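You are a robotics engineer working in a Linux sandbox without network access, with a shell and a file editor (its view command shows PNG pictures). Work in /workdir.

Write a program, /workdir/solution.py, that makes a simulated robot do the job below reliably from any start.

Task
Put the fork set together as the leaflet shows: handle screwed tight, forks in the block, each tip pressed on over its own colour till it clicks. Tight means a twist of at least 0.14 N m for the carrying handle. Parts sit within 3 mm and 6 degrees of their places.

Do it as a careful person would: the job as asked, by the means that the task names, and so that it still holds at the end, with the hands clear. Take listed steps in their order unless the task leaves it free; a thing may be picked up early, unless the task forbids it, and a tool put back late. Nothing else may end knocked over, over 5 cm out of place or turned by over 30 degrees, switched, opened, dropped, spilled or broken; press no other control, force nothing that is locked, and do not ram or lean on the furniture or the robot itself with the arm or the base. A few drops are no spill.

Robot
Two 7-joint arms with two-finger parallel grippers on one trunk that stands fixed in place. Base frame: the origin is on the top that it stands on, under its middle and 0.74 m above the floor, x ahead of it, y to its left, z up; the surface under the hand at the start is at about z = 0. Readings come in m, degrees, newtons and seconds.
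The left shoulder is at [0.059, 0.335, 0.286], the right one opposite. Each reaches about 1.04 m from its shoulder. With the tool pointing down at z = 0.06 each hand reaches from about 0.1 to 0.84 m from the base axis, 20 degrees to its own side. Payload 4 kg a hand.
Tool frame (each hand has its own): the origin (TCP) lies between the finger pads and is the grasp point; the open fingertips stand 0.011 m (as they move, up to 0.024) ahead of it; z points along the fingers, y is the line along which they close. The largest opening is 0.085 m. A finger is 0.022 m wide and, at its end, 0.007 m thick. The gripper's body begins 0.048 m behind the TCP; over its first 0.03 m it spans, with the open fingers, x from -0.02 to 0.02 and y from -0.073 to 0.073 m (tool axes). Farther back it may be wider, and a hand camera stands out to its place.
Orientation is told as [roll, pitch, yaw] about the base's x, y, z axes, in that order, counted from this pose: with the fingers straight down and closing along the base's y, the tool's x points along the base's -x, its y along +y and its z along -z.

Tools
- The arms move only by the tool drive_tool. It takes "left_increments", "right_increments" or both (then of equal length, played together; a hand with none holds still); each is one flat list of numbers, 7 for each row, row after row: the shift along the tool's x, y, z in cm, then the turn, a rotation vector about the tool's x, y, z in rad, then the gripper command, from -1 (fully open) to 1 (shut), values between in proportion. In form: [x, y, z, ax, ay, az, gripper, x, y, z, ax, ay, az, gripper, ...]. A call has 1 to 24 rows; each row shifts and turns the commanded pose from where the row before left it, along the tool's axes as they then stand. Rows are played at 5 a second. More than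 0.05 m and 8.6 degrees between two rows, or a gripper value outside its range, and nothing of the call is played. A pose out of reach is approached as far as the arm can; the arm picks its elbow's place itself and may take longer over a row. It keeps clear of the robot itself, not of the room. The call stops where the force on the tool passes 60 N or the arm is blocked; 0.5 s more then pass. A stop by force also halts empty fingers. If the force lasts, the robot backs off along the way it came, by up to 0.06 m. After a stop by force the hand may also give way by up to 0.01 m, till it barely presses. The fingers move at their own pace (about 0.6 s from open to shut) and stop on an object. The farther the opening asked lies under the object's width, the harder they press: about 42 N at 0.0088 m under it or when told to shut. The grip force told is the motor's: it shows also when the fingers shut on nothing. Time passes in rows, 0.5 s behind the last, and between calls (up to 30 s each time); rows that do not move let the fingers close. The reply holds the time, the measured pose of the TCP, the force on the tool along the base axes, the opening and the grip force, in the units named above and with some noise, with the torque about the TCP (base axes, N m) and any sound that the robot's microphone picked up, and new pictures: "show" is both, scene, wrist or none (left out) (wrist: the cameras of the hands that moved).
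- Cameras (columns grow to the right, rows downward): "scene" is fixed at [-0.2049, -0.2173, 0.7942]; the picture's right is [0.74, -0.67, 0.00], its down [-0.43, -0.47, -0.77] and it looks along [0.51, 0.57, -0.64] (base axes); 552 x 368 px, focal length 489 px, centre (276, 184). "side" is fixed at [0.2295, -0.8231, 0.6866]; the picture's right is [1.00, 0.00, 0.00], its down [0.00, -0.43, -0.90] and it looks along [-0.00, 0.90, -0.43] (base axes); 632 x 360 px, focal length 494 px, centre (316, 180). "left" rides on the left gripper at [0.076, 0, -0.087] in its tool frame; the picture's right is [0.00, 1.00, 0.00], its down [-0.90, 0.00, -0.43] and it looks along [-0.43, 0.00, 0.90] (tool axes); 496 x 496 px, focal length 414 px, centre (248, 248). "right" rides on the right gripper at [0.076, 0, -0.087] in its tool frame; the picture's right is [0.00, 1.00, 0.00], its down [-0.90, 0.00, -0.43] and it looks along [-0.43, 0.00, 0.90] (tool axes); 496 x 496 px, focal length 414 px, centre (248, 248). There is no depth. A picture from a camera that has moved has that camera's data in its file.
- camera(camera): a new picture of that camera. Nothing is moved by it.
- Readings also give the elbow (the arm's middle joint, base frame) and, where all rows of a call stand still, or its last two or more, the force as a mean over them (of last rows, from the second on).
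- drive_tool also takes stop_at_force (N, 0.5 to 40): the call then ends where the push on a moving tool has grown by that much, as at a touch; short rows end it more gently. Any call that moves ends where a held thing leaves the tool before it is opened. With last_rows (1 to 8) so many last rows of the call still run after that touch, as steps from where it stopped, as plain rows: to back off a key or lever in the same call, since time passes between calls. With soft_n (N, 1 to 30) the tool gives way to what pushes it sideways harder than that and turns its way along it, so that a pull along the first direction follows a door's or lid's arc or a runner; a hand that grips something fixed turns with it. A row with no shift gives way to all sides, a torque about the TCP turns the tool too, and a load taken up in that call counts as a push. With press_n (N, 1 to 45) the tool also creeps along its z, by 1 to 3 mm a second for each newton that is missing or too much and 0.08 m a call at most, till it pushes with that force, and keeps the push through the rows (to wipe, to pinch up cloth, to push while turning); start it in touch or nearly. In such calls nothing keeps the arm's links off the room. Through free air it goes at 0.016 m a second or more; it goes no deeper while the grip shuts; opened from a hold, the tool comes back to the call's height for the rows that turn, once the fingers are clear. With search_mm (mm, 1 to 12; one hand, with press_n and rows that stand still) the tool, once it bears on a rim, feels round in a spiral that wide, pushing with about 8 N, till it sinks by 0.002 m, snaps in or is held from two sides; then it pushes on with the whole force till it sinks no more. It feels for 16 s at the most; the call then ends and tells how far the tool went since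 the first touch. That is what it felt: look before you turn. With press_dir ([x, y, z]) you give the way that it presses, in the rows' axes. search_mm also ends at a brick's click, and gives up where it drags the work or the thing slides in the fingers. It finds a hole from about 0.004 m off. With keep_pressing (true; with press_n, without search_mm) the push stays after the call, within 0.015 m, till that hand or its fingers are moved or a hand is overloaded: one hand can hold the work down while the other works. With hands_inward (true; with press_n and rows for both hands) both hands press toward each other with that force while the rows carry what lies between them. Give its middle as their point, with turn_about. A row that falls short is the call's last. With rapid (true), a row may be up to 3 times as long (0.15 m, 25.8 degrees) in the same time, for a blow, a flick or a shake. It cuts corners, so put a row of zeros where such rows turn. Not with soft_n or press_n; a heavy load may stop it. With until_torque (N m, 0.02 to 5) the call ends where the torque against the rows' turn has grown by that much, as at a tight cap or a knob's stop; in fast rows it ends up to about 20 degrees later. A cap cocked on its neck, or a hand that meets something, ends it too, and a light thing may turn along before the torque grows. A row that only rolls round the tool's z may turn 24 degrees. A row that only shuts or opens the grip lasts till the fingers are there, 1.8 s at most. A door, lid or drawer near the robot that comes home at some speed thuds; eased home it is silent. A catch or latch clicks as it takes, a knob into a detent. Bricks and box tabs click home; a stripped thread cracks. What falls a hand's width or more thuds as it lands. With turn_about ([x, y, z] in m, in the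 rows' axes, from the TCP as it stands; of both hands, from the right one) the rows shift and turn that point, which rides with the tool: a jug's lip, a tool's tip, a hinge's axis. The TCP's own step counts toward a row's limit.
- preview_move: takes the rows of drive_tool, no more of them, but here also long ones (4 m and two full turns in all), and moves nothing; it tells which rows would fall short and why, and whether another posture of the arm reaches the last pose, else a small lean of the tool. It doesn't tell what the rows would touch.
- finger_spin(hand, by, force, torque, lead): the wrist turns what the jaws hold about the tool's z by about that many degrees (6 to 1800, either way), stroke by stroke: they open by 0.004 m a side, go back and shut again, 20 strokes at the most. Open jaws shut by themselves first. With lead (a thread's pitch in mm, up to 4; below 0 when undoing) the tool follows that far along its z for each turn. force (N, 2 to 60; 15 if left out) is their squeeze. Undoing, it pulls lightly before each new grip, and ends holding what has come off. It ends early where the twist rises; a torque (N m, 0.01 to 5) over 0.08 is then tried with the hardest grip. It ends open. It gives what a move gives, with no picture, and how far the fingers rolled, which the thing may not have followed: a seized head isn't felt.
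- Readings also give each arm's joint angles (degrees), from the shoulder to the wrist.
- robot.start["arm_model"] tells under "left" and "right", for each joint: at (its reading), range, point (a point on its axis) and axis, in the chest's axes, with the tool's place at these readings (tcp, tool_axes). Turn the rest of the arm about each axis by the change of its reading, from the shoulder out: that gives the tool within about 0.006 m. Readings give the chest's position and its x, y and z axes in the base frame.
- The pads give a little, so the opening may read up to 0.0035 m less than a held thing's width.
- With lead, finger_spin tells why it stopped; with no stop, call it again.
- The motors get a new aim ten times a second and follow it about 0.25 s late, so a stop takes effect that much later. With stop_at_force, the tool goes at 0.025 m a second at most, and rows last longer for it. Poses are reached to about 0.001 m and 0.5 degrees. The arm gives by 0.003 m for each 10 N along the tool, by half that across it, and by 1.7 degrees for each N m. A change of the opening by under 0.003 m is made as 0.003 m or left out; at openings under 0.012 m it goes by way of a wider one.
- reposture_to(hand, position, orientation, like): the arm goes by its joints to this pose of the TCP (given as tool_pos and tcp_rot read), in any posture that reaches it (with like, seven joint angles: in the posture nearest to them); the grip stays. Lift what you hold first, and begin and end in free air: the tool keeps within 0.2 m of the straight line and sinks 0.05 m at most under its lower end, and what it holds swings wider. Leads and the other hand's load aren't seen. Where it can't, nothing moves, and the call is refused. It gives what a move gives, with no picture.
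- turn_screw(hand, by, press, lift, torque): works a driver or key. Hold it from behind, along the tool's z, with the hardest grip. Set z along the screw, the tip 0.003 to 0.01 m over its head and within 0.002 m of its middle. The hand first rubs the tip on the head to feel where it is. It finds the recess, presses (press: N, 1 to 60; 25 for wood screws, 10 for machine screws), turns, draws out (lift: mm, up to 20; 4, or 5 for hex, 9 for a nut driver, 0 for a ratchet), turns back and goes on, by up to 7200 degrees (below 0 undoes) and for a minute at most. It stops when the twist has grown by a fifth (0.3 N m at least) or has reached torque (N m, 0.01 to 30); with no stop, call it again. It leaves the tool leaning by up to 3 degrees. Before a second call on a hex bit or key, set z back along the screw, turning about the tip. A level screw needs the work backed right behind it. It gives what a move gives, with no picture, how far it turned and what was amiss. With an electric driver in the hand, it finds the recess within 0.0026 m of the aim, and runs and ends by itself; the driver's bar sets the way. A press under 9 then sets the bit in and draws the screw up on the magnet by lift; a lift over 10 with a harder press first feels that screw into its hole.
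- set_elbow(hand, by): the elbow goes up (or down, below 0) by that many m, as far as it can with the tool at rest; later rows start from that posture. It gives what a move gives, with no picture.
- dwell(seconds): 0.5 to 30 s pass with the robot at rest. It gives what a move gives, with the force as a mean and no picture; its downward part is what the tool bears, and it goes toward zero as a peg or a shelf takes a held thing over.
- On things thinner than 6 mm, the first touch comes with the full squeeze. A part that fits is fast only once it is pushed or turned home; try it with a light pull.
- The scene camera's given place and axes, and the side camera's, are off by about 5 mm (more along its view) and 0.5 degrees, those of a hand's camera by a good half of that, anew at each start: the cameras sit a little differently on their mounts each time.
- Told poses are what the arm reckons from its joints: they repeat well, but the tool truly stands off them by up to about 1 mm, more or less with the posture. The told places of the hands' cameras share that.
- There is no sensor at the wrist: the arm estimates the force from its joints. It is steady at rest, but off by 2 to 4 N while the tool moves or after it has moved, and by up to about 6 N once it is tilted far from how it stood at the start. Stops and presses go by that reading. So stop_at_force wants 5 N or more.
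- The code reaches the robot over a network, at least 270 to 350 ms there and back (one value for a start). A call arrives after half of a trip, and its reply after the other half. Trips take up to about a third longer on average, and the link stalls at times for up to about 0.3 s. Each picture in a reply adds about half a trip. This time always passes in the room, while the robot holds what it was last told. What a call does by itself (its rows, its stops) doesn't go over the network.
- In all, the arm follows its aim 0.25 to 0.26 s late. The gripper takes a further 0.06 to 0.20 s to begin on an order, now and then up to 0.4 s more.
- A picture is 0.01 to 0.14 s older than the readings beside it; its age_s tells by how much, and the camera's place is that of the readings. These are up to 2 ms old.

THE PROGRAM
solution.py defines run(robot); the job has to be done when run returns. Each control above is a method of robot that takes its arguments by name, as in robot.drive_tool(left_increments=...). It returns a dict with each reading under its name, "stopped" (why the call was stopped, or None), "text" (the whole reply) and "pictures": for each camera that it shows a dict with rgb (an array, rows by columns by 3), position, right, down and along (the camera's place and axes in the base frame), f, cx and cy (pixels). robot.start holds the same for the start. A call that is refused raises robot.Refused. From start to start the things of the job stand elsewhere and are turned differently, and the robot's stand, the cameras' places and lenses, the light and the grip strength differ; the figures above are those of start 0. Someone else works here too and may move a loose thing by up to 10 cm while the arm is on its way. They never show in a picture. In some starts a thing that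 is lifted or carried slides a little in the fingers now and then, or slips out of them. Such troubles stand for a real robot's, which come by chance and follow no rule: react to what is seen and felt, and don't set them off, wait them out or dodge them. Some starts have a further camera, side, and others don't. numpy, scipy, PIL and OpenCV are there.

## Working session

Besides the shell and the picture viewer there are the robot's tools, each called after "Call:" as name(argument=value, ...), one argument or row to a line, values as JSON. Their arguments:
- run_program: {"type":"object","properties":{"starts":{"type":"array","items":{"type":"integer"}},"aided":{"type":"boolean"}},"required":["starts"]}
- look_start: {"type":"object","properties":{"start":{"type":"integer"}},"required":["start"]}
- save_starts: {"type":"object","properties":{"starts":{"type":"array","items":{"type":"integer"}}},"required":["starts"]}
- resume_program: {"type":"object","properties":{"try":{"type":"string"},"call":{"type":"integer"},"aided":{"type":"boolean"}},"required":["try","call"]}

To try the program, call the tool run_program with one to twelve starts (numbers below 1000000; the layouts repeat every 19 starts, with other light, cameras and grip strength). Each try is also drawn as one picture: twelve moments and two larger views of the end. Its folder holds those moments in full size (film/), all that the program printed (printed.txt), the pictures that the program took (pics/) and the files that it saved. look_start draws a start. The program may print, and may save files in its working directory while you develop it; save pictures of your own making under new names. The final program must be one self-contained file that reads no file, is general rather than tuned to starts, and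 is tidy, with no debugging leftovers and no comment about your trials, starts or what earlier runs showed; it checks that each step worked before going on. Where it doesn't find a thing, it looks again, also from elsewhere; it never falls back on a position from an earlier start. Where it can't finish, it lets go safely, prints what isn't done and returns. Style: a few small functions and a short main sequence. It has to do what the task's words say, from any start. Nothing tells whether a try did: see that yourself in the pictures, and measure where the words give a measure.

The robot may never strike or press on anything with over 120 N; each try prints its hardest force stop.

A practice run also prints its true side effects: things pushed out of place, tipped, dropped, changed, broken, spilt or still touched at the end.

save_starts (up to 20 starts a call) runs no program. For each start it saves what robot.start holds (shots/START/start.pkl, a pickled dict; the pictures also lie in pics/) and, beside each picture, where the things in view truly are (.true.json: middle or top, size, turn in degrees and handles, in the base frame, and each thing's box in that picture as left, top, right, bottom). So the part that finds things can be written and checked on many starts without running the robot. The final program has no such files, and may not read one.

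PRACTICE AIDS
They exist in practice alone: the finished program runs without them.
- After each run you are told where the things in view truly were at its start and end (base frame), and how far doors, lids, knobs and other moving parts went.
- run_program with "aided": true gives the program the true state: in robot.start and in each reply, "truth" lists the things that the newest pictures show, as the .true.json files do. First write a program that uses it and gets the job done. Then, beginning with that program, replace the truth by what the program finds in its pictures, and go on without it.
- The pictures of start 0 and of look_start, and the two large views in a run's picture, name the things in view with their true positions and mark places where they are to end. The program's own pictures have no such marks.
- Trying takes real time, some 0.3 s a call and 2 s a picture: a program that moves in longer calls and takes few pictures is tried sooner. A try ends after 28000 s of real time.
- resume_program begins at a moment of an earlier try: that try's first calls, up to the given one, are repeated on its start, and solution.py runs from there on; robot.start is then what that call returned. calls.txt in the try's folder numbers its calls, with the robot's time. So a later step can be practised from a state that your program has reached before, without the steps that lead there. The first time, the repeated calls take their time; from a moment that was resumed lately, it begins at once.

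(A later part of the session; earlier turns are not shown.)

```bash
cd /workdir; wc -l src/*.py; cat src/a_geo.py src/b_see.py
```

```text
   93 src/a_geo.py
  404 src/b_see.py
  324 src/c_arm.py
   80 src/d_cell.py
  349 src/e_job.py
 1250 total
"""Puts the fondue fork set together: the handle, then the forks, then the tips.

Poses are 4 x 4 matrices in the base frame; lengths are in metres and angles in degrees.
A part's z axis points up once the part is in its place.
"""
from contextlib import suppress
from copy import copy
from dataclasses import dataclass, replace
from functools import cache
from itertools import chain, groupby, islice, product

import cv2
import numpy as np
from numpy.linalg import inv, norm
from scipy import ndimage
from scipy.optimize import least_squares
from scipy.sparse.csgraph import dijkstra

X, Y, Z = range(3)


class Trouble(Exception):
    """A step did not work out."""


# ---------------------------------------------------------------- geometry

def shift(x=0.0, y=0.0, z=0.0):
    offset = np.stack(np.broadcast_arrays(x, y, z), -1)
    pose = np.tile(np.eye(4), offset.shape[:-1] + (1, 1))
    pose[..., :3, 3] = offset
    return pose


def turn(axis, angle):
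    angle, i, j = np.radians(angle), (axis + 1) % 3, (axis + 2) % 3
    pose = np.tile(np.eye(4), np.shape(angle) + (1, 1))
    pose[..., i, i] = pose[..., j, j] = np.cos(angle)
    pose[..., j, i], pose[..., i, j] = np.sin(angle), -np.sin(angle)
    return pose


def bearing(y, x):
    return np.degrees(np.arctan2(y, x))


def nudge(step):
    """The pose that a shift and a rotation vector stand for."""
    pose = np.eye(4)
    pose[:3, 3], pose[:3, :3] = step[:3], cv2.Rodrigues(step[3:])[0]
    return pose


def step_between(a, b):
    """The shift and rotation vector, in a's axes, that lead from pose a to pose b."""
    change = inv(a) @ b
    return np.r_[change[:3, 3], cv2.Rodrigues(change[:3, :3])[0].ravel()]


def line(a, b, pace=0.04):
    """Poses on the straight way from a to b, a row apart."""
    step = step_between(a, b)
    count = int(max(norm(step[:3]) / pace, norm(step[3:]) / 0.145)) + 1
    return [a @ nudge(step * (k + 1) / count) for k in range(count)]


def carry(pose, points):
    return np.asarray(points) @ pose[..., :3, :3].swapaxes(-1, -2) + pose[..., None, :3, 3]


def combinations(*values):
    return np.array(list(product(*values)), float).T


def lattice(low, high, spacing):
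    """Points on the surface of a box."""
    points = combinations(*(np.linspace(a, b, int(abs(b - a) / spacing) + 2) for a, b in zip(low, high))).T
    return points[((points == low) | (points == high)).any(1)]


def distance(points, pose, low, high, radius):
    """From points to a solid: a box, widened all round its z axis by a radius."""
    local = carry(inv(pose), points)
    out = np.maximum(np.maximum(low - local, local - high), 0)
    sideways = np.maximum(np.sqrt(out[..., X] ** 2 + out[..., Y] ** 2) - radius, 0)
    return np.sqrt(sideways ** 2 + out[..., Z] ** 2)


def rod(pose, radius, bottom, top):
    return pose, (0, 0, bottom), (0, 0, top), radius


DOWN = turn(Y, 180)


# ---------------------------------------------------------------- the things of the job

class Piece:
    """A round piece of one colour, given by rings (height, radius) in millimetres."""

    def __init__(self, colour, *rings):
        heights, radii = np.array(rings).T / 1000
        self.colour, self.radius, self.bottom, self.top = colour, radii.max(), heights.min(), heights.max()
        self.hull = carry(turn(Z, range(0, 360, 15)), shift(radii, 0, heights)[:, :3, 3]).reshape(-1, 3)
        self.axis = np.outer(np.linspace(self.bottom, self.top, 9), (0, 0, 1))


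@dataclass(eq=False)
class Part:
    name: str
    pieces: list        # the one that is gripped comes first
    grips: tuple        # heights on its axis, leans of the tool from it and depths in the jaws, the best first
    lead: float         # how far it sinks into its place
    pose: np.ndarray    # as a kind: as it is laid out, at the origin

    @property
    def width(self):
        return 2 * self.pieces[0].radius

    @property
    def radius(self):
        return max(piece.radius for piece in self.pieces)

    @property
    def top(self):
        return max(piece.top for piece in self.pieces)

    @property
    def is_long(self):
        return len(self.pieces) > 1

    @property
    def heading(self):
        return turn(Z, bearing(self.pose[Y, Z], self.pose[X, Z]))

    @property
    def middle(self):
        return carry(self.pose, self.pieces[0].axis).mean(0)

    def at(self, pose):
        return replace(self, pose=pose)

    def centred(self, pose):
        return self.at(pose @ shift(*-self.pieces[0].axis.mean(0)))

    def solids(self):
        return [rod(self.pose, piece.radius, piece.bottom, piece.top) for piece in self.pieces]

    def spheres(self):
        return np.vstack([np.insert(carry(self.pose, piece.axis), 3, piece.radius, axis=1) for piece in self.pieces])


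HANDLE = Part("handle", [Piece("metal", (15, 5), (86, 5)), Piece("wood", (86, 8), (90, 16), (106, 16), (110, 11)),
                         Piece("metal", (0, 16), (4, 16), (15, 7))],
              ((0.05,), (80, 70, 90, 100), (0.013, 0.016, 0.019)), 0.008, shift(-0.05, 0, 0.016) @ turn(Y, 90))
FORK = Part("fork", [Piece("walnut", (0, 6.8), (85, 6.8)), Piece("steel", (-22, 2.5), (-14, 4), (0, 4)),
                     Piece("steel", (85, 3.2), (93, 3.2)), Piece("steel", (-128, 1.8), (-22, 1.8))],
            ((0.05, 0.035, 0.065, 0.02), (70, 60, 80, 90, 100), (0.01, 0.014, 0.019, 0.021, 0.025)), 0.128,
            shift(-0.0425, 0, 0.03) @ turn(Y, 90))
TIPS = {colour: Part(colour + " tip", [Piece(colour, (0, 8.5), (14, 8.5), (18, 7))],
                     ((0.009, 0.012), (0, 7, 15, 22, 30, 45, 60, 75, 90), (0.018, 0.021)), 0.007, shift())
        for colour in ("red", "yellow", "green", "blue", "white", "purple")}

# The block's frame lies at the foot of its stud, with y along the row of holes.
BLOCK_HEIGHT = 0.15
HOLES = np.array([0.131, 0.093, 0.055, -0.055, -0.093, -0.131])
DOTS = shift(-0.023, HOLES)[:, :3, 3]
BLOCK = [((-0.034, -0.15, -0.15), (0.022, 0.15, 0)), ((-0.058, -0.16, -0.15), (0.046, 0.16, -0.138))]
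LEAFLET_WIDTH, LEAFLET_LENGTH, LEAFLET_LEAN = 0.42, 0.306, 30


# ---------------------------------------------------------------- pictures

# Ranges of hue and of saturation, in logarithms of red and blue over green.
COLOURS = {"red": (-20, 15, 0.35, 9), "yellow": (-100, -70, 0.5, 9), "green": (-165, -120, 0.35, 9),
           "blue": (110, 170, 0.22, 9), "purple": (40, 90, 0.2, 9), "table": (-175, -112, 0.085, 0.33),
           "wood": (-75, -15, 0.17, 0.8), "walnut": (-46, -10, 0.15, 0.7)}
TABLE_TINT = np.array([-0.135, -0.088])


def sample(image, pixels):
    return cv2.remap(np.float32(image), np.float32(pixels), None, cv2.INTER_LINEAR, borderMode=cv2.BORDER_REPLICATE)


class View:
    """A picture from a hand's camera, sorted into colours."""

    def __init__(self, picture, arm):
        self.arm, self.tool, self.focal = arm, arm.pose, picture["f"]
        self.centre = np.array([picture["cx"], picture["cy"]]) - 0.5
        smooth = cv2.GaussianBlur(picture["rgb"].astype(np.float32), (0, 0), 1.0) + 2
        light, tint, self.size = smooth[..., 1], np.log(smooth[..., ::2] / smooth[..., 1:2]), smooth.shape[:2]
        in_sight = self.beside_fingers(arm.reading("finger_gap"))
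        red, blue = np.moveaxis(tint - self.colour_cast(tint, ~in_sight & (light >= np.median(light[~in_sight]))), -1, 0)
        hue, strength = bearing(blue, red), np.hypot(red, blue)
        self.masks = {name: (a < hue) & (hue < b) & (c <= strength) & (strength < d)
                      for name, (a, b, c, d) in COLOURS.items()}
        self.masks.update(open=in_sight, white=(strength < 0.09) & (light > 40),
                          steel=np.hypot(red, blue - 0.04) < 0.11, metal=in_sight & ~self.masks["table"])
        self.shades = np.float16(np.sqrt(smooth[..., 1:2]) * np.dstack([np.full_like(red, 0.8), red, blue]))

    @property
    def pose(self):
        return self.tool @ self.arm.mount

    def colour_cast(self, tint, fingers):
        """The camera's tint of a neutral grey: roughly from the fingers, then finely from the table."""
        rough = np.median(tint[fingers], axis=0)
        table = (np.abs(tint - rough - TABLE_TINT) < (0.07, 0.1)).all(2)
        if table.mean() > 0.2:
            self.arm.casts.append(np.median(tint[table], axis=0) - TABLE_TINT)
        return np.median(self.arm.casts or [rough], axis=0)

    def beside_fingers(self, gap):
        mask = np.ones(self.size, np.uint8)
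        for (low, high, *_), side in product(finger_boxes(gap), (1, -1)):
            corners = self.project(carry(self.tool, lattice(low, high, 1) * (1, side, 1)))
            cv2.fillConvexPoly(mask, cv2.convexHull(np.clip(corners, -9999, 9999).astype(np.int32)), 0)
        return mask > 0

    def since(self, earlier):
        """What is new since an earlier picture from the same place, as if it lay on bare table."""
        pixels = np.moveaxis(np.indices(self.size)[::-1], 0, -1)
        before = sample(earlier.shades, earlier.project(self.cast(pixels, 0)))
        before *= np.median(self.shades[..., 0] / before[..., 0])
        changed = ndimage.binary_opening(norm(self.shades - before, axis=2) > 1.1, np.ones((4, 4)))
        news = copy(self)
        news.masks = {name: mask & changed for name, mask in self.masks.items()}
        news.masks.update(open=self.masks["open"], table=self.masks["open"], steel=self.masks["steel"])
        return news

    def project(self, points):
        local = carry(inv(self.pose), points)
        return local[..., :2] / np.maximum(local[..., 2:], 1e-3) * self.focal + self.centre

    def cast(self, pixels, height):
        """Where the rays through pixels meet a level plane."""
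        rays = np.insert((pixels - self.centre) / self.focal, 2, 1, axis=-1) @ self.pose[:3, :3].T
        return self.pose[:3, 3] + rays * (height - self.pose[Z, 3]) / np.minimum(rays[..., 2:], -0.05)

    def scale(self, points):
        """Pixels to the metre at some points."""
        return self.focal / np.maximum(carry(inv(self.pose), points)[..., Z], 1e-3)

    def shows(self, colour, points):
        column, row = np.moveaxis(np.clip(self.project(points) + 1.5, 0, self.size[0] + 1).astype(int), -1, 0)
        return np.pad(self.masks[colour], 1)[row, column]

    def faces(self, part):
        return self.shows("open", part.middle[None])[0]

    def depth(self, colour):
        """How many pixels deep each pixel lies in a colour; below zero outside it."""
        mask = self.masks[colour].astype(np.uint8)
        inner, outer = (cv2.distanceTransform(side, cv2.DIST_L2, 5).clip(0.5, 500) for side in (mask, 1 - mask))
        return cv2.GaussianBlur(inner - outer, (0, 0), 0.7)

    def rim(self, points, count=60):
        """Evenly spaced points round the outline of a convex body."""
        hull = cv2.convexHull(self.project(points).astype(np.float32), returnPoints=False).ravel()
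        loop = points[np.r_[hull, hull[0]]]
        run = np.r_[0, np.cumsum(norm(np.diff(self.project(loop), axis=0), axis=1))]
        return np.stack([np.interp(np.linspace(0, run[-1], count, False), run, side) for side in loop.T], 1)

    def edges(self, colour, rim, reach):
        """For each point of a rim: the best edge of a colour within reach, its normal, and whether it is clear."""
        pixels = self.project(rim)
        normals = (np.roll(pixels, -1, 0) - np.roll(pixels, 1, 0))[:, ::-1] * (1, -1)
        normals /= norm(normals, axis=1, keepdims=True) + 1e-9
        probes = pixels[:, None] + normals[:, None] * np.arange(-reach - 3, reach + 3.1, 0.5)[:, None]
        shades, inside = sample(self.shades, probes), sample(self.masks[colour], probes)
        leaving = (inside[:, :-12] + inside[:, 3:-9] - inside[:, 9:-3] - inside[:, 12:]).clip(0) / 2
        contrast = norm(shades[:, 7:-5] - shades[:, 5:-7], axis=2)
        best = np.arange(len(rim)), (contrast * (leaving + 0.1)).argmax(1)
        return probes[:, 6:][best], normals, leaving[best] > 0.2

    def blobs(self, colour, ground, height, sizes):
        """The middles (pixels) of roundish patches of a colour and a size that lie on a ground."""
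        depth = self.depth(colour)
        _, labels, boxes, middles = cv2.connectedComponentsWithStats((depth > 0).astype(np.uint8))
        widths = 2 * np.sqrt(boxes[:, 4] / np.pi)
        size = widths / self.scale(self.cast(middles, height))
        for label in np.flatnonzero((sizes[0] < size) & (size < sizes[1])):
            ring = self.cast(middles[label] + turn(Z, range(0, 360, 15))[:, :2, X] * (0.65 * widths[label] + 2), height)
            if (depth[labels == label].max() > 0.3 * widths[label] and self.shows("open", ring).all()
                    and self.shows(ground, ring).mean() > 0.45):
                yield middles[label]


LEVEL, LIFTED, FREE = (0.004, 0.004, 0, 0, 0, 0.05), (0.004, 0.004, 0.004, 0, 0, 0.3), (0.005, 0.005, 0.01, 0.1, 0.1, 0.1)


def fit(views, part, slack, reaches=(14, 7, 4, 4)):
    """Moves a part onto its outline in the pictures, by about the slack along and about the base's axes."""
    for reach in reaches:
        pivot, rows = shift(*part.middle), []
        trials = pivot @ np.array([nudge(step) for step in np.diag(slack) / 100]) @ inv(pivot)
        for piece, view in product(part.pieces[:3], views):
            rim = view.rim(carry(part.pose, piece.hull), 80 if piece is part.pieces[0] else 30)
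            edges, normals, clear = view.edges(piece.colour, rim, reach)
            moves = np.sum(([edges, *view.project(carry(trials, rim))] - view.project(rim)) * normals, axis=2)
            rows.append(np.vstack([clear, moves])[:, view.shows("open", rim)])
        clear, misses, *slopes = np.hstack(rows)
        slopes, left = 100 * np.array(slopes), misses
        for scale in np.geomspace(reach, reach / 6, 6):
            weighted = slopes * (clear + 0.3) / (1 + (left / scale) ** 2)
            step = np.linalg.solve(weighted @ slopes.T + 3 * np.eye(6), weighted @ misses)
            left = misses - step @ slopes
        part = part.at(pivot @ nudge(step * slack) @ inv(pivot) @ part.pose)
    return part


def agreement(view, part):
    """The share of a part's outline that runs along edges in a picture."""
    rim = view.rim(carry(part.pose, part.pieces[0].hull))
    misses = norm(view.edges(part.pieces[0].colour, rim, 8)[0] - view.project(rim), axis=1)
    in_sight = view.shows("open", rim)
    return np.sum(in_sight * np.exp(-(misses / 1.5) ** 2)) / max(in_sight.sum(), 15)


def likeness(view, part):
    """How well the colours on and beside a part agree with a picture (up to 1), for one pose or many."""
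    shares = []
    for piece in part.pieces:
        axis = carry(part.pose, piece.axis[1:-1])
        side = np.cross(part.pose[..., None, :3, Z], axis - view.pose[:3, 3])
        side *= (piece.radius + 0.004) / norm(side, axis=-1, keepdims=True)
        alone = view.shows(piece.colour, axis) * (1 - view.shows(piece.colour, np.stack([axis + side, axis - side])).mean(0))
        shares.append(np.where(view.shows("open", axis), alone, 0.3).mean(-1))
    return (np.mean(shares, axis=0) + np.min(shares[:2], axis=0)) / 2


def support(views, part):
    """A part's likeness to the better half of the pictures that face it."""
    scores = sorted(likeness(view, part) for view in views if view.faces(part))
    return np.mean(scores[(len(scores) - 1) // 2:] or [0])


def spot_long(view, part):
    """The parts of this long kind that lie in a picture."""
    depth, found = view.depth(part.pieces[0].colour), []
    ridge = np.argwhere((depth > 1) & (depth > ndimage.maximum_filter(depth, 5) - 0.7))
    seeds = view.cast(ridge[:, ::-1], part.middle[Z])
    seeds = seeds[np.abs(2 * depth[tuple(ridge.T)] / view.scale(seeds) / part.width - 0.9) < 0.55]
    seeds = seeds[np.unique(np.round(seeds / 0.004), axis=0, return_index=True)[1]]
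    poses = (shift(*seeds.T[:2])[:, None] @ turn(Z, range(0, 360, 3)) @ part.pose).reshape(-1, 4, 4)
    for piece in part.pieces[1::-1]:
        poses = poses[view.shows(piece.colour, carry(poses, piece.axis[3:7:3])).any(1)]
    scores = likeness(view, part.at(poses))
    while len(scores) and scores.max() > 0.6:
        found.append(part.at(poses[scores.argmax()]))
        scores[distance(carry(poses, [(0, 0, 0.02), (0, 0, 0.07)]), *found[-1].solids()[0]).max(1) < 0.012] = 0
    return found


def spot(view, part):
    if part.is_long:
        return spot_long(view, part)
    blobs = view.blobs(part.pieces[0].colour, "table", 0.009, (0.011, 0.032))
    return [part.at(shift(*view.cast(middle, 0.009)[:2])) for middle in blobs]


def find(views, kind):
    """The loose parts of one kind in some pictures, the surest first."""
    parts = [fit([other for other in views if other is view or other.faces(part)], part, LEVEL, (7, 4, 4))
             for view in views for part in spot(view, kind)]
    found = []
    for part in sorted(parts, key=lambda part: -support(views, part)):
        if support(views, part) > 0.55 and all(distance([part.middle], *other.solids()[0]) > 0.005 for other in found):
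            found.append(part)
    return found


def triangulate(views, part, eye):
    """A part that was spotted from an eye, moved along that line of sight and tipped to suit other pictures."""
    nearer, pitch = combinations(np.arange(-0.1, 0.25, 0.006), range(-60, 61, 4) if part.is_long else [0])
    middles = part.middle + np.outer(nearer, eye - part.middle)
    poses = shift(*middles.T) @ part.heading @ turn(Y, pitch) @ inv(part.heading) @ shift(*-part.middle) @ part.pose
    scores = sum(likeness(view, part.at(poses)) for view in views)
    best = np.flatnonzero(scores > scores.max() - 0.05)
    return part.at(poses[best[len(best) // 2]])


def settle(views, part):
    """A long part as it lies in some close pictures: level on the table or on the rack, or else aslant."""
    aslant = fit(views, part, FREE)
    level = [fit(views, part.centred(shift(*aslant.middle[:2], height) @ aslant.heading @ turn(Y, 90)), LEVEL)
             for height in (part.radius, FORK.middle[Z])]
    return max([*level, aslant], key=lambda guess: np.mean([agreement(view, guess) for view in views]) + 0.04 * (guess in level))


def hollowness(view, face):
    """How clearly a picture shows a hole in a tip's end; below zero if it shows none."""
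    sight, circle = view.pose[:3, 3] - face[:3, 3], turn(Z, range(0, 360, 30))[:, :3, X]
    inner, outer = sample(view.shades[..., 0], view.project(carry(face, [0.002 * circle, 0.0058 * circle]))) ** 2
    darkness = 1 - np.percentile(inner, 25) / np.median(outer)
    return max(sight @ face[:3, Z] / norm(sight) - 0.2, 0) * np.clip(darkness - 0.15, -0.15, 0.2)


def orient(views, tip):
    """A tip as it rests in some close pictures: upright, upside down or on its side."""
    def score(guess):
        outline = [agreement(view, fit([view], guess, (0.002, 0.002, 0.002, 0, 0, 0), [4])) for view in views]
        ends = [hollowness(view, guess.pose @ DOWN) - max(hollowness(view, guess.pose @ shift(z=0.018)), 0) for view in views]
        return np.mean(outline) + np.sum(ends)

    rests = shift(*tip.middle) @ [shift(), DOWN, *turn(Z, range(0, 360, 30)) @ turn(Y, 90)]
    return max((fit(views, tip.centred(rest), LIFTED, (10, 5, 4)) for rest in rests), key=score)


def see_dots(views):
    """Each sighting of a coloured dot on the block's top: its picture, colour and pixel."""
    return [(view, colour, middle) for view, colour in product(views, TIPS)
            for middle in view.blobs(colour, "wood", BLOCK_HEIGHT, (0.0125, 0.019))]


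def find_block(views):
    """The block's rough pose and the colours of its dots from left to right, or None."""
    dots, places = see_dots(views), {}
    for colour in TIPS:
        seen = np.array([view.cast(pixel, BLOCK_HEIGHT) for view, name, pixel in dots if name == colour])
        if not len(seen):
            return None
        places[colour] = seen[norm(seen[:, None] - seen, axis=2).sum(1).argmin()]
    colours = sorted(places, key=lambda colour: -places[colour][Y])
    places = np.array([places[colour] for colour in colours])
    x, y, _ = HOLES @ places
    pose = shift(*places.mean(0)) @ turn(Z, bearing(-x, y)) @ shift(-DOTS[0, X])
    return (pose, colours) if np.abs(carry(pose, DOTS) - places).max() < 0.012 else None


def calibrate(arm, views, block, colours):
    """Finds where a hand's pictures put the block, and the first time how its camera sits; tells whether they agree."""
    views, places = [view for view in views if view.arm is arm], dict(zip(colours, DOTS[:, None]))
    dots = [(view.tool, places[colour], pixel) for view, colour, pixel in see_dots(views)
            if norm(view.cast(pixel, BLOCK_HEIGHT) - carry(block, places[colour])) < 0.014]
    if len(dots) < 12:
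        return False
    lens, (tools, points, pixels) = views[0], map(np.array, zip(*dots))
    slack = np.array([[0.02, 0.02, 0.001, 0, 0, 0.1], [0.002, 0.002, 0.004, 0.005, 0.005, 0.005]])
    slack[1] *= arm.block is None

    def poses(step):
        return block @ nudge(step[:6] * slack[0]), arm.mount @ nudge(step[6:] * slack[1])

    def misses(step):
        pose, mount = poses(step)
        local = carry(inv(tools @ mount) @ pose, points)[:, 0]
        return np.r_[(local[:, :2] / local[:, 2:] * lens.focal + lens.centre - pixels).ravel(), 0.5 * step]

    result = least_squares(misses, np.zeros(12), loss="soft_l1")
    if np.median(np.abs(result.fun[:-12])) > 1.2:
        return False
    arm.block, arm.mount = poses(result.x)
    return True


class Floor:
    """A map of where bare table has been seen."""
    GRAIN, CORNER = 0.003, np.array([-0.1, -0.9])

    def __init__(self, views=()):
        self.points = np.insert(np.stack(np.indices((400, 700)), -1) * self.GRAIN + self.CORNER, 2, 0, axis=-1)
        self.bare, self.clear = np.zeros(self.points.shape[:2], bool), None
        for view in views:
            self.add(view)

    def add(self, view):
        self.bare |= ndimage.binary_opening(view.shows("table", self.points) & view.shows("open", self.points),
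                                            np.ones((4, 4)))
        self.clear = cv2.distanceTransform(self.bare.astype(np.uint8), cv2.DIST_L2, 5) * self.GRAIN

    def room(self, points):
        """How far the table is bare round the spots under some points."""
        cells = np.moveaxis((points[..., :2] - self.CORNER) / self.GRAIN, -1, 0)
        return ndimage.map_coordinates(self.clear, cells, order=0)

    def extent(self):
        """How far the table is known to reach along x and y."""
        return self.CORNER + [self.GRAIN * np.flatnonzero(self.bare.sum(axis) > 50).max(initial=0) for axis in (Y, X)]

    def leaflets(self):
        """The poses of the middles of the leaflets' front edges, from their footprints along the back wall."""
        rows, columns = (np.indices((161, 161)) - 80) * self.GRAIN
        strip = np.abs(self.extent()[X] - self.points[:, 0, X] - 0.24) < 0.12
        yaws, scores, found = np.arange(-15, 16), [], []
        for cos, sin in turn(Z, yaws)[:, :2, X]:
            x, y = rows * cos + columns * sin, np.abs(columns * cos - rows * sin)
            outside = np.where(x < 0.15, np.maximum(-x, y - LEAFLET_WIDTH / 2), 1)
            kernel = np.where(outside < 0, -1.0, outside < 0.01)
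            scores.append(cv2.filter2D(self.bare.astype(np.float32), -1, kernel)[strip] / np.sum(kernel > 0))
        scores = np.array(scores)
        while scores.max(initial=0) > 0.32:
            yaw, row, column = np.unravel_index(scores.argmax(), scores.shape)
            found.append(shift(*self.points[strip][row, column]) @ turn(Z, yaws[yaw]))
            scores[..., max(column - 150, 0):column + 150] = 0
        return found
```

```bash
cd /workdir; cat src/c_arm.py
```

```text
# ---------------------------------------------------------------- the arms

LOWEST = np.array([-165, -115, -165, 18, -165, 15, -163])   # joint angles kept to
HIGHEST = np.array([165, 115, 165, 139, 165, 111, 163])
MOUNT = shift(0.076, 0, -0.087) @ turn(Y, -25.5) @ turn(Z, 90)   # a hand's camera in its tool frame
MAST = [rod(shift(), 0.05, 0, 0.12), (shift(), (-0.12, -0.02, 0), (0.07, 0.02, 0.05), 0),
        rod(shift(z=0.1) @ turn(Y, -22), 0.05, 0, 0.55), (shift(), (-0.3, -0.3, 0.6), (-0.06, 0.1, 0.9), 0)]
WIDE, SPARE = 0.085, 0.014   # the jaws' widest opening; by how much they open round a part
FINGERTIP = 0.024            # how far the shut fingers stand ahead of the tool's origin
PALM = [((-0.052, -0.016, -0.118), (0, 0.016, -0.081), 0.017, 0.005),
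        ((0, -0.04, -0.166), (0.068, 0.04, -0.138), 0.025, 0.012)]
CAMERA = [((-0.0125, -0.012, -0.024), (0.0125, 0.025, 0), 0.013, 0.005)]


def finger_boxes(gap):
    """Boxes round one finger (tool frame), each with the spacing and radius of spheres to cover it."""
    y, z = gap / 2, -0.0135 * (gap / WIDE) ** 2
    return [((-0.011, y, z - 0.013), (0.011, y + 0.007, z + FINGERTIP), 0.013, 0.0015),
            ((-0.008, y + 0.013, z - 0.013), (0.008, y + 0.0135, z + 0.018), 0.017, 0.0015),
            ((-0.02, y, z - 0.05), (0.02, y + 0.015, z - 0.016), 0.021, 0.004),
            ((-0.014, y + 0.015, z - 0.04), (0.014, y + 0.033, z - 0.02), 0.021, 0.004),
            ((-0.014, 0, -0.085), (0.014, 0.06 + y / 4, -0.052), 0.021, 0.004)]


def cover(boxes, pose):
    return np.vstack([np.insert(carry(pose, lattice(*box[:3])), 3, box[3], axis=1) for box in boxes])


def hand_spheres(gap):
    """Spheres (x, y, z, radius) that cover a hand with a margin."""
    fingers = [cover(finger_boxes(gap), side) for side in turn(Z, (0, 180))]
    return np.vstack([*fingers, cover(PALM, shift()), cover(CAMERA, MOUNT)])


class Arm:
    """One arm: its readings, its kinematics and its plain moves."""

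    def __init__(self, cell, name):
        self.cell, self.name, self.mount, self.parked = cell, name, MOUNT, False
        model = cell.state["arm_model"][name]
        joints = np.array([*model["point"][1::2], model["tcp"]])
        links = np.diff(joints, axis=0)
        self.shoulder, self.lengths = joints[0] + cell.state["chest position"], norm(links, axis=1)
        self.signs = np.ones(7)
        self.signs[::2] = np.sign(np.sum(model["axis"][::2] * np.vstack([(0, 0, 1), links]), axis=1))
        self.opening, self.may_reposture, self.casts = WIDE, True, []
        self.block = self.held = None   # the block as this arm sees it; the part in the hand, in the tool's frame

    def reading(self, name):
        return np.array(self.cell.state[f"{self.name}_{name}"])

    @property
    def pose(self):
        roll, pitch, yaw = self.reading("tcp_rot")
        return shift(*self.reading("tool_pos")) @ turn(Z, yaw) @ turn(Y, pitch) @ turn(X, roll) @ DOWN

    @property
    def angles(self):
        return self.trace(self.reading("joint angles") * self.signs, [self.pose])[0]

    def frames(self, angles):
        """The frames of the seven joints; the last one is the tool's."""
        frame, frames = shift(*self.shoulder), []
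        for k in range(7):
            frame = frame @ turn(Y if k % 2 else Z, angles[..., k] + 180 * (k == 6))
            frames.append(frame)
            if k % 2:
                frame = frame @ shift(z=self.lengths[k // 2])
        return np.array(frames)

    def solids(self):
        frames = self.frames(self.angles)
        limbs = [rod(frame, 0.07, -0.06, length) for frame, length in zip(frames[1::2], self.lengths)]
        return [*limbs, (frames[6], (-0.056, -0.075, -0.17), (0.1, 0.075, 0.025), 0)]

    def solve(self, pose):
        """The joint angles for tool poses, with the elbow on top."""
        upper, fore, hand = self.lengths
        x, y, z = np.moveaxis(pose[..., :3, 3] - hand * pose[..., :3, Z] - self.shoulder, -1, 0)
        span = np.sqrt(x * x + y * y + z * z)
        elbow = np.arccos(np.clip((span ** 2 - upper ** 2 - fore ** 2) / (2 * upper * fore), -1, 1))
        lean = np.arccos(z / span) - np.arctan2(fore * np.sin(elbow), upper + fore * np.cos(elbow))
        swing = np.arctan2(y, x)
        wrist = turn(Y, -np.degrees(lean + elbow)) @ turn(Z, -np.degrees(swing)) @ pose
        return np.degrees(np.stack([swing, lean, 0 * x, elbow, np.arctan2(wrist[..., Y, Z], wrist[..., X, Z]),
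                                    np.arccos(np.clip(wrist[..., Z, Z], -1, 1)),
                                    np.arctan2(-wrist[..., Z, Y], wrist[..., Z, X])], -1))

    def trace(self, angles, poses):
        """The joint angles that the arm takes as it follows poses with the least joint motion."""
        way = []
        for pose in poses:
            for _ in range(2):
                frames = self.frames(angles)
                local = inv(frames[-1]) @ frames
                axes = local[range(7), :3, [Z, Y, Z, Y, Z, Y, Z]]
                slopes = np.hstack([np.cross(local[:, :3, 3], axes), axes])
                pull = np.linalg.solve(slopes.T @ slopes + 1e-5 * np.eye(6), step_between(frames[-1], pose))
                angles = angles + np.degrees(slopes @ pull)
            way.append(angles)
        return np.array(way)

    def play(self, steps, **options):
        """Plays steps as rows; tells whether they ran to their end."""
        grip = 1 - 2 * self.opening / WIDE
        for first in range(0, len(steps), 24):
            rows = [float(v) for step in steps[first:first + 24] for v in (*step[:3] * 100, *step[3:], grip)]
            if self.cell.call("drive_tool", **{f"{self.name}_increments": rows}, **options)["stopped"]:
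                return False
        return True

    def follow(self, poses, pace=0.045, **options):
        way = [self.pose]
        for pose in [*poses, poses[-1]]:
            way += line(way[-1], pose, pace)
        return self.play([step_between(a, b) for a, b in zip(way, way[1:])], **options)

    def reposture(self, angles):
        pose = self.frames(angles)[-1]
        yaw = bearing(-pose[Y, X], -pose[X, X])
        rest = turn(Z, -yaw) @ pose @ DOWN
        turned = [bearing(-rest[Y, Z], rest[Y, Y]), bearing(-rest[Z, X], rest[X, X]), yaw]
        try:
            return not self.cell.call("reposture_to", hand=self.name, position=pose[:3, 3].tolist(),
                                      orientation=list(map(float, turned)), like=(angles * self.signs).tolist())["stopped"]
        except self.cell.robot.Refused:
            self.may_reposture = False
            return False

    def run(self, legs):
        """Goes along a route of tool poses and joint angles; tells whether it arrived."""
        for by_joints, group in groupby(legs, lambda leg: leg.ndim == 1):
            if not (all(map(self.reposture, group)) if by_joints else self.follow(list(group))):
                return False
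        self.may_reposture = True
        return self.is_at(legs[-1], 0.01)

    def is_at(self, pose, within):
        return norm(step_between(self.pose, pose) * (1, 1, 1, 0.15, 0.15, 0.15)) < within

    def go(self, pose):
        """Goes straight to a nearby pose and settles on it."""
        for _ in range(3):
            if self.is_at(pose, 0.0012):
                return
            if not self.follow([pose], 0.02):
                self.check_hold()
                raise Trouble(f"the {self.name} arm was stopped")

    def feel(self, pose, force=7):
        """Goes slowly toward a pose till it meets something; gives the distance left."""
        self.follow([pose], 0.01, stop_at_force=force)
        return norm(step_between(self.pose, pose)[:3])

    def jaws(self, opening):
        self.opening = opening
        self.play([np.zeros(6)])

    def check_hold(self):
        if self.held and self.reading("finger_gap") < 0.0015:
            lost, self.held = self.held, None
            raise Trouble(f"the {lost.name} has left the hand")

    def release(self):
        self.jaws(self.held.width + SPARE)
        self.held = None
        self.follow([self.pose @ shift(z=-0.05)], 0.02)


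# ---------------------------------------------------------------- ways through the room

ROOMY = 0.01   # the margin kept on the way through the air
NO_LOAD = np.zeros((0, 4))
RANDOM = np.random.default_rng(0)


class Planner:
    """Finds free ways for an arm among the solids known now."""

    def __init__(self, arm, solids):
        self.arm, self.solids, self.start = arm, solids, arm.angles
        self.hand = hand_spheres(arm.held.width + SPARE if arm.held else arm.opening)
        self.load = arm.held.spheres() if arm.held else NO_LOAD
        self.lowest, self.highest = np.minimum(LOWEST, self.start - 2), np.maximum(HIGHEST, self.start + 2)

    def room(self, angles, loaded=True):
        """For each set of joint angles, the free distance round each of the arm's spheres."""
        frames, (upper, fore, hand) = self.arm.frames(angles), self.arm.lengths
        groups = [(frames[1], [(0, 0, upper * k, 0.078 if k == 1 else 0.062) for k in (0.45, 0.65, 0.85, 1)]),
                  (frames[3], [(0, 0, fore * k, 0.07 if k == 1 else 0.06) for k in (0.2, 0.4, 0.6, 0.8, 1)]),
                  (frames[5], [(0, 0, hand * k, 0.053) for k in (0.12, 0.24, 0.36, 0.48)]),
                  (frames[5], [(0, 0, hand * 0.62, 0.044), (0, 0, hand * 0.78, 0.024)])]
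        limbs = np.hstack([carry(frame, np.array(spheres)[:, :3]) for frame, spheres in groups])
        spheres = np.vstack([self.hand, self.load]) if loaded else self.hand
        points = carry(frames[6], spheres[:, :3])
        limb_room = np.array([distance(limbs, *solid) for solid in self.solids])
        hand_room = distance(points, *rod(frames[1], 0.075, 0, upper))
        extent = norm(spheres[:, :3] - (0, 0, -0.22 * hand), axis=1).max() + 0.03
        for solid, near in zip(self.solids, limb_room[..., -1] < extent):
            if near.any():
                hand_room[near] = np.minimum(hand_room[near], distance(points[near], *solid))
        radii = np.vstack([*(spheres for _, spheres in groups), spheres])[:, 3]
        return np.hstack([limb_room.min(0), hand_room]) - radii

    def margin(self, poses, loaded=True):
        """The free distance at each tool pose; below zero where it can't be taken."""
        angles, margin = self.arm.solve(poses), np.full(len(poses), -1.0)
        reached = ((angles > LOWEST) & (angles < HIGHEST)).all(1)
        if reached.any():
            margin[reached] = self.room(angles[reached], loaded).min(1)
        return margin

    def is_free(self, way, margin=0.0, loaded=True):
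        """Whether a way of joint angles keeps the margin, or at least the room that it starts with."""
        if (way < self.lowest).any() or (way > self.highest).any():
            return False
        room = self.room(np.vstack([way, (way[1:] + way[:-1]) / 2]), loaded)
        return (room >= np.minimum(margin, room[0]) - 0.001).all()

    def passes(self, angles, poses, margin=0.0, loaded=True):
        """The joint angles after following poses, or None if that way isn't free."""
        if angles is None:
            return None
        way = np.vstack([angles, self.arm.trace(angles, poses)])
        return way[-1] if self.is_free(way, margin, loaded) else None

    def way_out(self, pose, angles):
        """The nearest roomy pose that lies a straight way from the given one."""
        up, back, x, y = combinations((0, 0.03, 0.07, 0.12, 0.18), (0, 0.05, 0.12), *[(0, -0.04, 0.04)] * 2)
        poses = (shift(x, y, up) @ pose @ shift(z=-back))[np.argsort(up + back + 4 * np.hypot(x, y))]
        for batch in np.split(poses, (1, 15)):
            for out in batch[self.margin(batch) > ROOMY + 0.002][:8]:
                if self.passes(angles, line(pose, out)) is not None:
                    return out
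        return pose

    def glide(self, start, end):
        """Joint angles on the straight way between two sets of them, a row apart."""
        poses = self.arm.frames(np.linspace(start, end, 9))[-1]
        rows = sum(max(norm(s[:3]) / 0.035, norm(s[3:]) / 0.125) for s in map(step_between, poses, poses[1:]))
        return np.linspace(start, end, int(max(rows, np.abs(end - start).max() / 12)) + 2)

    def paths(self, start, end):
        """Free chains of joint angles from start to end, the shortest first, over stations drawn at random."""
        if self.is_free(self.glide(start, end), ROOMY):
            yield [end]
        stations = start + RANDOM.uniform(-0.3, 1.3, (200, 1)).clip(0, 1) * (end - start)
        stations += RANDOM.normal((0, -18, 0, -5, 0, 0, 0), (18, 14, 0, 14, 25, 15, 25), stations.shape)
        stations = stations.clip(LOWEST + 8, HIGHEST - 8)
        stations = np.vstack([start, end, stations[self.room(stations).min(1) > 2 * ROOMY][:40]])
        lengths = norm((stations[:, None] - stations) * (2, 2, 1, 1.5, 1, 1, 0.7), axis=2) ** 1.3
        lengths[0, 1] = lengths[1, 0] = np.inf
        is_free = cache(lambda a, b: self.is_free(self.glide(stations[a], stations[b]), ROOMY))
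        for _ in range(100):
            onward, stops = dijkstra(lengths, indices=1, return_predecessors=True)[1], [0]
            while onward[stops[-1]] >= 0:
                stops.append(onward[stops[-1]])
            links = list(zip(stops, stops[1:]))
            if not links:
                return
            a, b = next((link for link in links if not is_free(*link)), links[RANDOM.integers(len(links))])
            if is_free(a, b):
                yield stations[stops[1:]]
            lengths[a, b] = lengths[b, a] = np.inf

    def crossing(self, angles, path, drift):
        """Legs along a path and the angles at its end: rows while the elbow drifts little, else joint moves."""
        legs = []
        for end in path:
            way = self.glide(angles, end)
            poses = self.arm.frames(way)[-1]
            angles = self.passes(angles, poses[1:], ROOMY)
            if angles is not None and (abs(angles[2] - end[2]) < drift or not self.arm.may_reposture):
                legs += list(poses[1:])
            elif self.arm.may_reposture and self.is_free(way, ROOMY):
                legs, angles = legs + [end], end
            else:
                return legs, None
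        return legs, angles

    def route(self, rise, plan):
        """The legs that lead from a rise across and down to a plan's first pose, so that the rest can follow."""
        risen = self.arm.trace(self.start, rise)[-1]
        over = self.way_out(plan[0], self.arm.solve(plan[0]))
        for path in islice(self.paths(risen, self.arm.solve(over)), 4):
            for drift in (25, 0):
                legs, angles = self.crossing(risen, path, drift)
                for k, (a, b) in enumerate(zip([over, *plan], plan)):
                    angles = self.passes(angles, line(a, b, 0.025), loaded=k == 0)
                if angles is not None:
                    return rise + legs + line(over, plan[0], 0.025)
        return None

    def strain(self, plans):
        """How near each plan comes to the joints' ends.

        A plan is a row of poses: the arm travels to the first and goes straight on to the others.
        """
        angles = self.arm.solve(plans)
        spare = np.minimum(angles - LOWEST, HIGHEST - angles).min(1)
        return np.where(spare.min(1) > 0, np.exp(-spare / 12).sum(1), np.inf)

    def costs(self, plans):
        """How strained and cramped each plan is; endless if it can't be done."""
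        strain = self.strain(plans)
        margin = np.isfinite(strain) * 0.03
        for k in reversed(range(plans.shape[1])):
            margin[margin > 0] = np.minimum(margin[margin > 0], self.margin(plans[margin > 0, k], k == 0))
        return np.where(margin > 0, strain + 0.5 * np.exp(-np.abs(margin) / 0.005), np.inf)

    def choose(self, plans, costs):
        """The cheapest plan that can be done, and the route to it."""
        costs = costs + norm(self.arm.solve(plans[:, 0]) - self.start, axis=1) / 300
        order = np.argsort(costs + self.strain(plans))
        rise = line(self.arm.pose, self.way_out(self.arm.pose, self.start), 0.025)
        for batch in np.array_split(order, len(order) // 100 + 1):
            totals = costs[batch] + self.costs(plans[batch])
            for plan in plans[batch[np.argsort(totals)[:min(np.isfinite(totals).sum(), 5)]]]:
                legs = self.route(rise, plan)
                if legs:
                    return plan, legs
        raise Trouble(f"the {self.arm.name} arm has no free way")
```

```bash
cd /workdir; cat src/d_cell.py
```

```text
# ---------------------------------------------------------------- the robot in its room

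class Cell:
    """The link to the robot, and what is known of the room."""

    def __init__(self, robot):
        self.robot, self.state, self.heard = robot, robot.start, ""
        self.arms = [Arm(self, "left"), Arm(self, "right")]
        joints = [arm.frames(arm.angles)[:, :2, 3] for arm in self.arms]
        self.edges = np.max(joints, axis=(0, 1)) + (0.2, 0.1)   # walls may stand beyond these x and y
        self.fixtures = [(shift(), (-2, -2, 0), (2, 2, 0.27), 0)]   # kept out of until the table is surveyed
        self.floor, self.views, self.snags = Floor(), [], []
        self.loose, self.fitted = [], []   # parts, the fitted ones in the block's frame
        self.block = self.colours = None

    def call(self, control, **arguments):
        self.state = getattr(self.robot, control)(**arguments)
        self.heard += str(self.state.get("heard") or "")
        return self.state

    def other(self, arm):
        return self.arms[arm is self.arms[0]]

    def furniture(self):
        """The solids that stand on the table, but for the loose parts."""
        posts = [rod(shift(*arm.shoulder), *size) for arm in self.arms for size in ((0.047, -1, 0), (0.07, -0.06, 0.06))]
        fitted = [solid for part in self.fitted for solid in part.at(self.block @ part.pose).solids()]
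        return [*MAST, *posts, *self.fixtures, *fitted, *((self.block, *box, 0) for box in BLOCK if self.colours)]

    def planner(self, arm, alone=False):
        solids = [(shift(), (-2, -2, -1), (2, 2, 0), 0), (shift(x=self.edges[X]), (0, -2, 0), (1, 2, 2), 0),
                  (shift(y=self.edges[Y]), (-2, 0, 0), (2, 1, 2), 0), *self.furniture()]
        solids += [solid for part in self.loose for solid in part.solids()]
        return Planner(arm, solids if alone else solids + self.other(arm).solids())

    def travel(self, arm, plans, costs=0.0):
        """Takes an arm to the first pose of the best of some plans; gives that plan."""
        arm.parked = False
        for _ in range(3):
            plan, legs = self.planner(arm).choose(plans, costs)
            arrived = arm.run(legs)
            arm.check_hold()
            if arrived:
                return plan
        raise Trouble(f"the {arm.name} arm did not arrive")

    def park(self, arm):
        """Takes an arm up and out to its own side, as far as there is room."""
        if not arm.parked:
            swing, yaw = combinations(np.arange(45, -46, -15), (0, -45, 45, -90, 90))
            outward = shift(*arm.shoulder) @ turn(Z, swing * np.sign(arm.shoulder[Y]))
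            poses = outward @ shift(0.31, 0, 0.11) @ turn(Z, 180 + yaw) @ DOWN
            self.travel(arm, poses[:, None], -swing / 30)
            arm.parked = True

    def snap(self, arm):
        arm.play([np.zeros(6)])
        return View(self.robot.camera(camera=arm.name)["pictures"][arm.name], arm)

    def shoot(self, arm, tools, costs=0.0):
        """Takes a picture from the best of some tool poses."""
        self.park(self.other(arm))
        self.travel(arm, tools[:, None], costs)
        return self.snap(arm)

    def look(self, arm, point, span, tilt, unlike=()):
        """Takes a picture of a point from about so far and so much aslant, and unlike some other pictures."""
        side, slant, spin, far = combinations(range(0, 360, 45), (0, 15, 30, 45), range(0, 360, 30), (1, 1.3))
        cameras = shift(*point) @ turn(Z, side) @ turn(Y, 180 + slant) @ turn(Z, spin) @ shift(z=-span * far)
        tools = cameras @ turn(X, -5) @ inv(arm.mount)
        sight = np.linspace(point, cameras[:, :3, 3], 20, axis=1)[:, 2:]
        hidden = np.min([distance(sight, *solid) for solid in self.furniture()], axis=(0, 2)) < 0.008
        costs = np.abs(slant - tilt) / 30 + 3 * far + 5 * hidden
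        for view in unlike:
            change = (cameras - view.pose)[:, :3, :3]
            costs += np.exp(-norm(change, axis=(1, 2)) ** 2) + 2 * np.exp(-2 * norm(change[..., Z], axis=1) ** 2)
        high = tools[:, Z, 3] > 0.09
        return self.shoot(arm, tools[high], costs[high])
```

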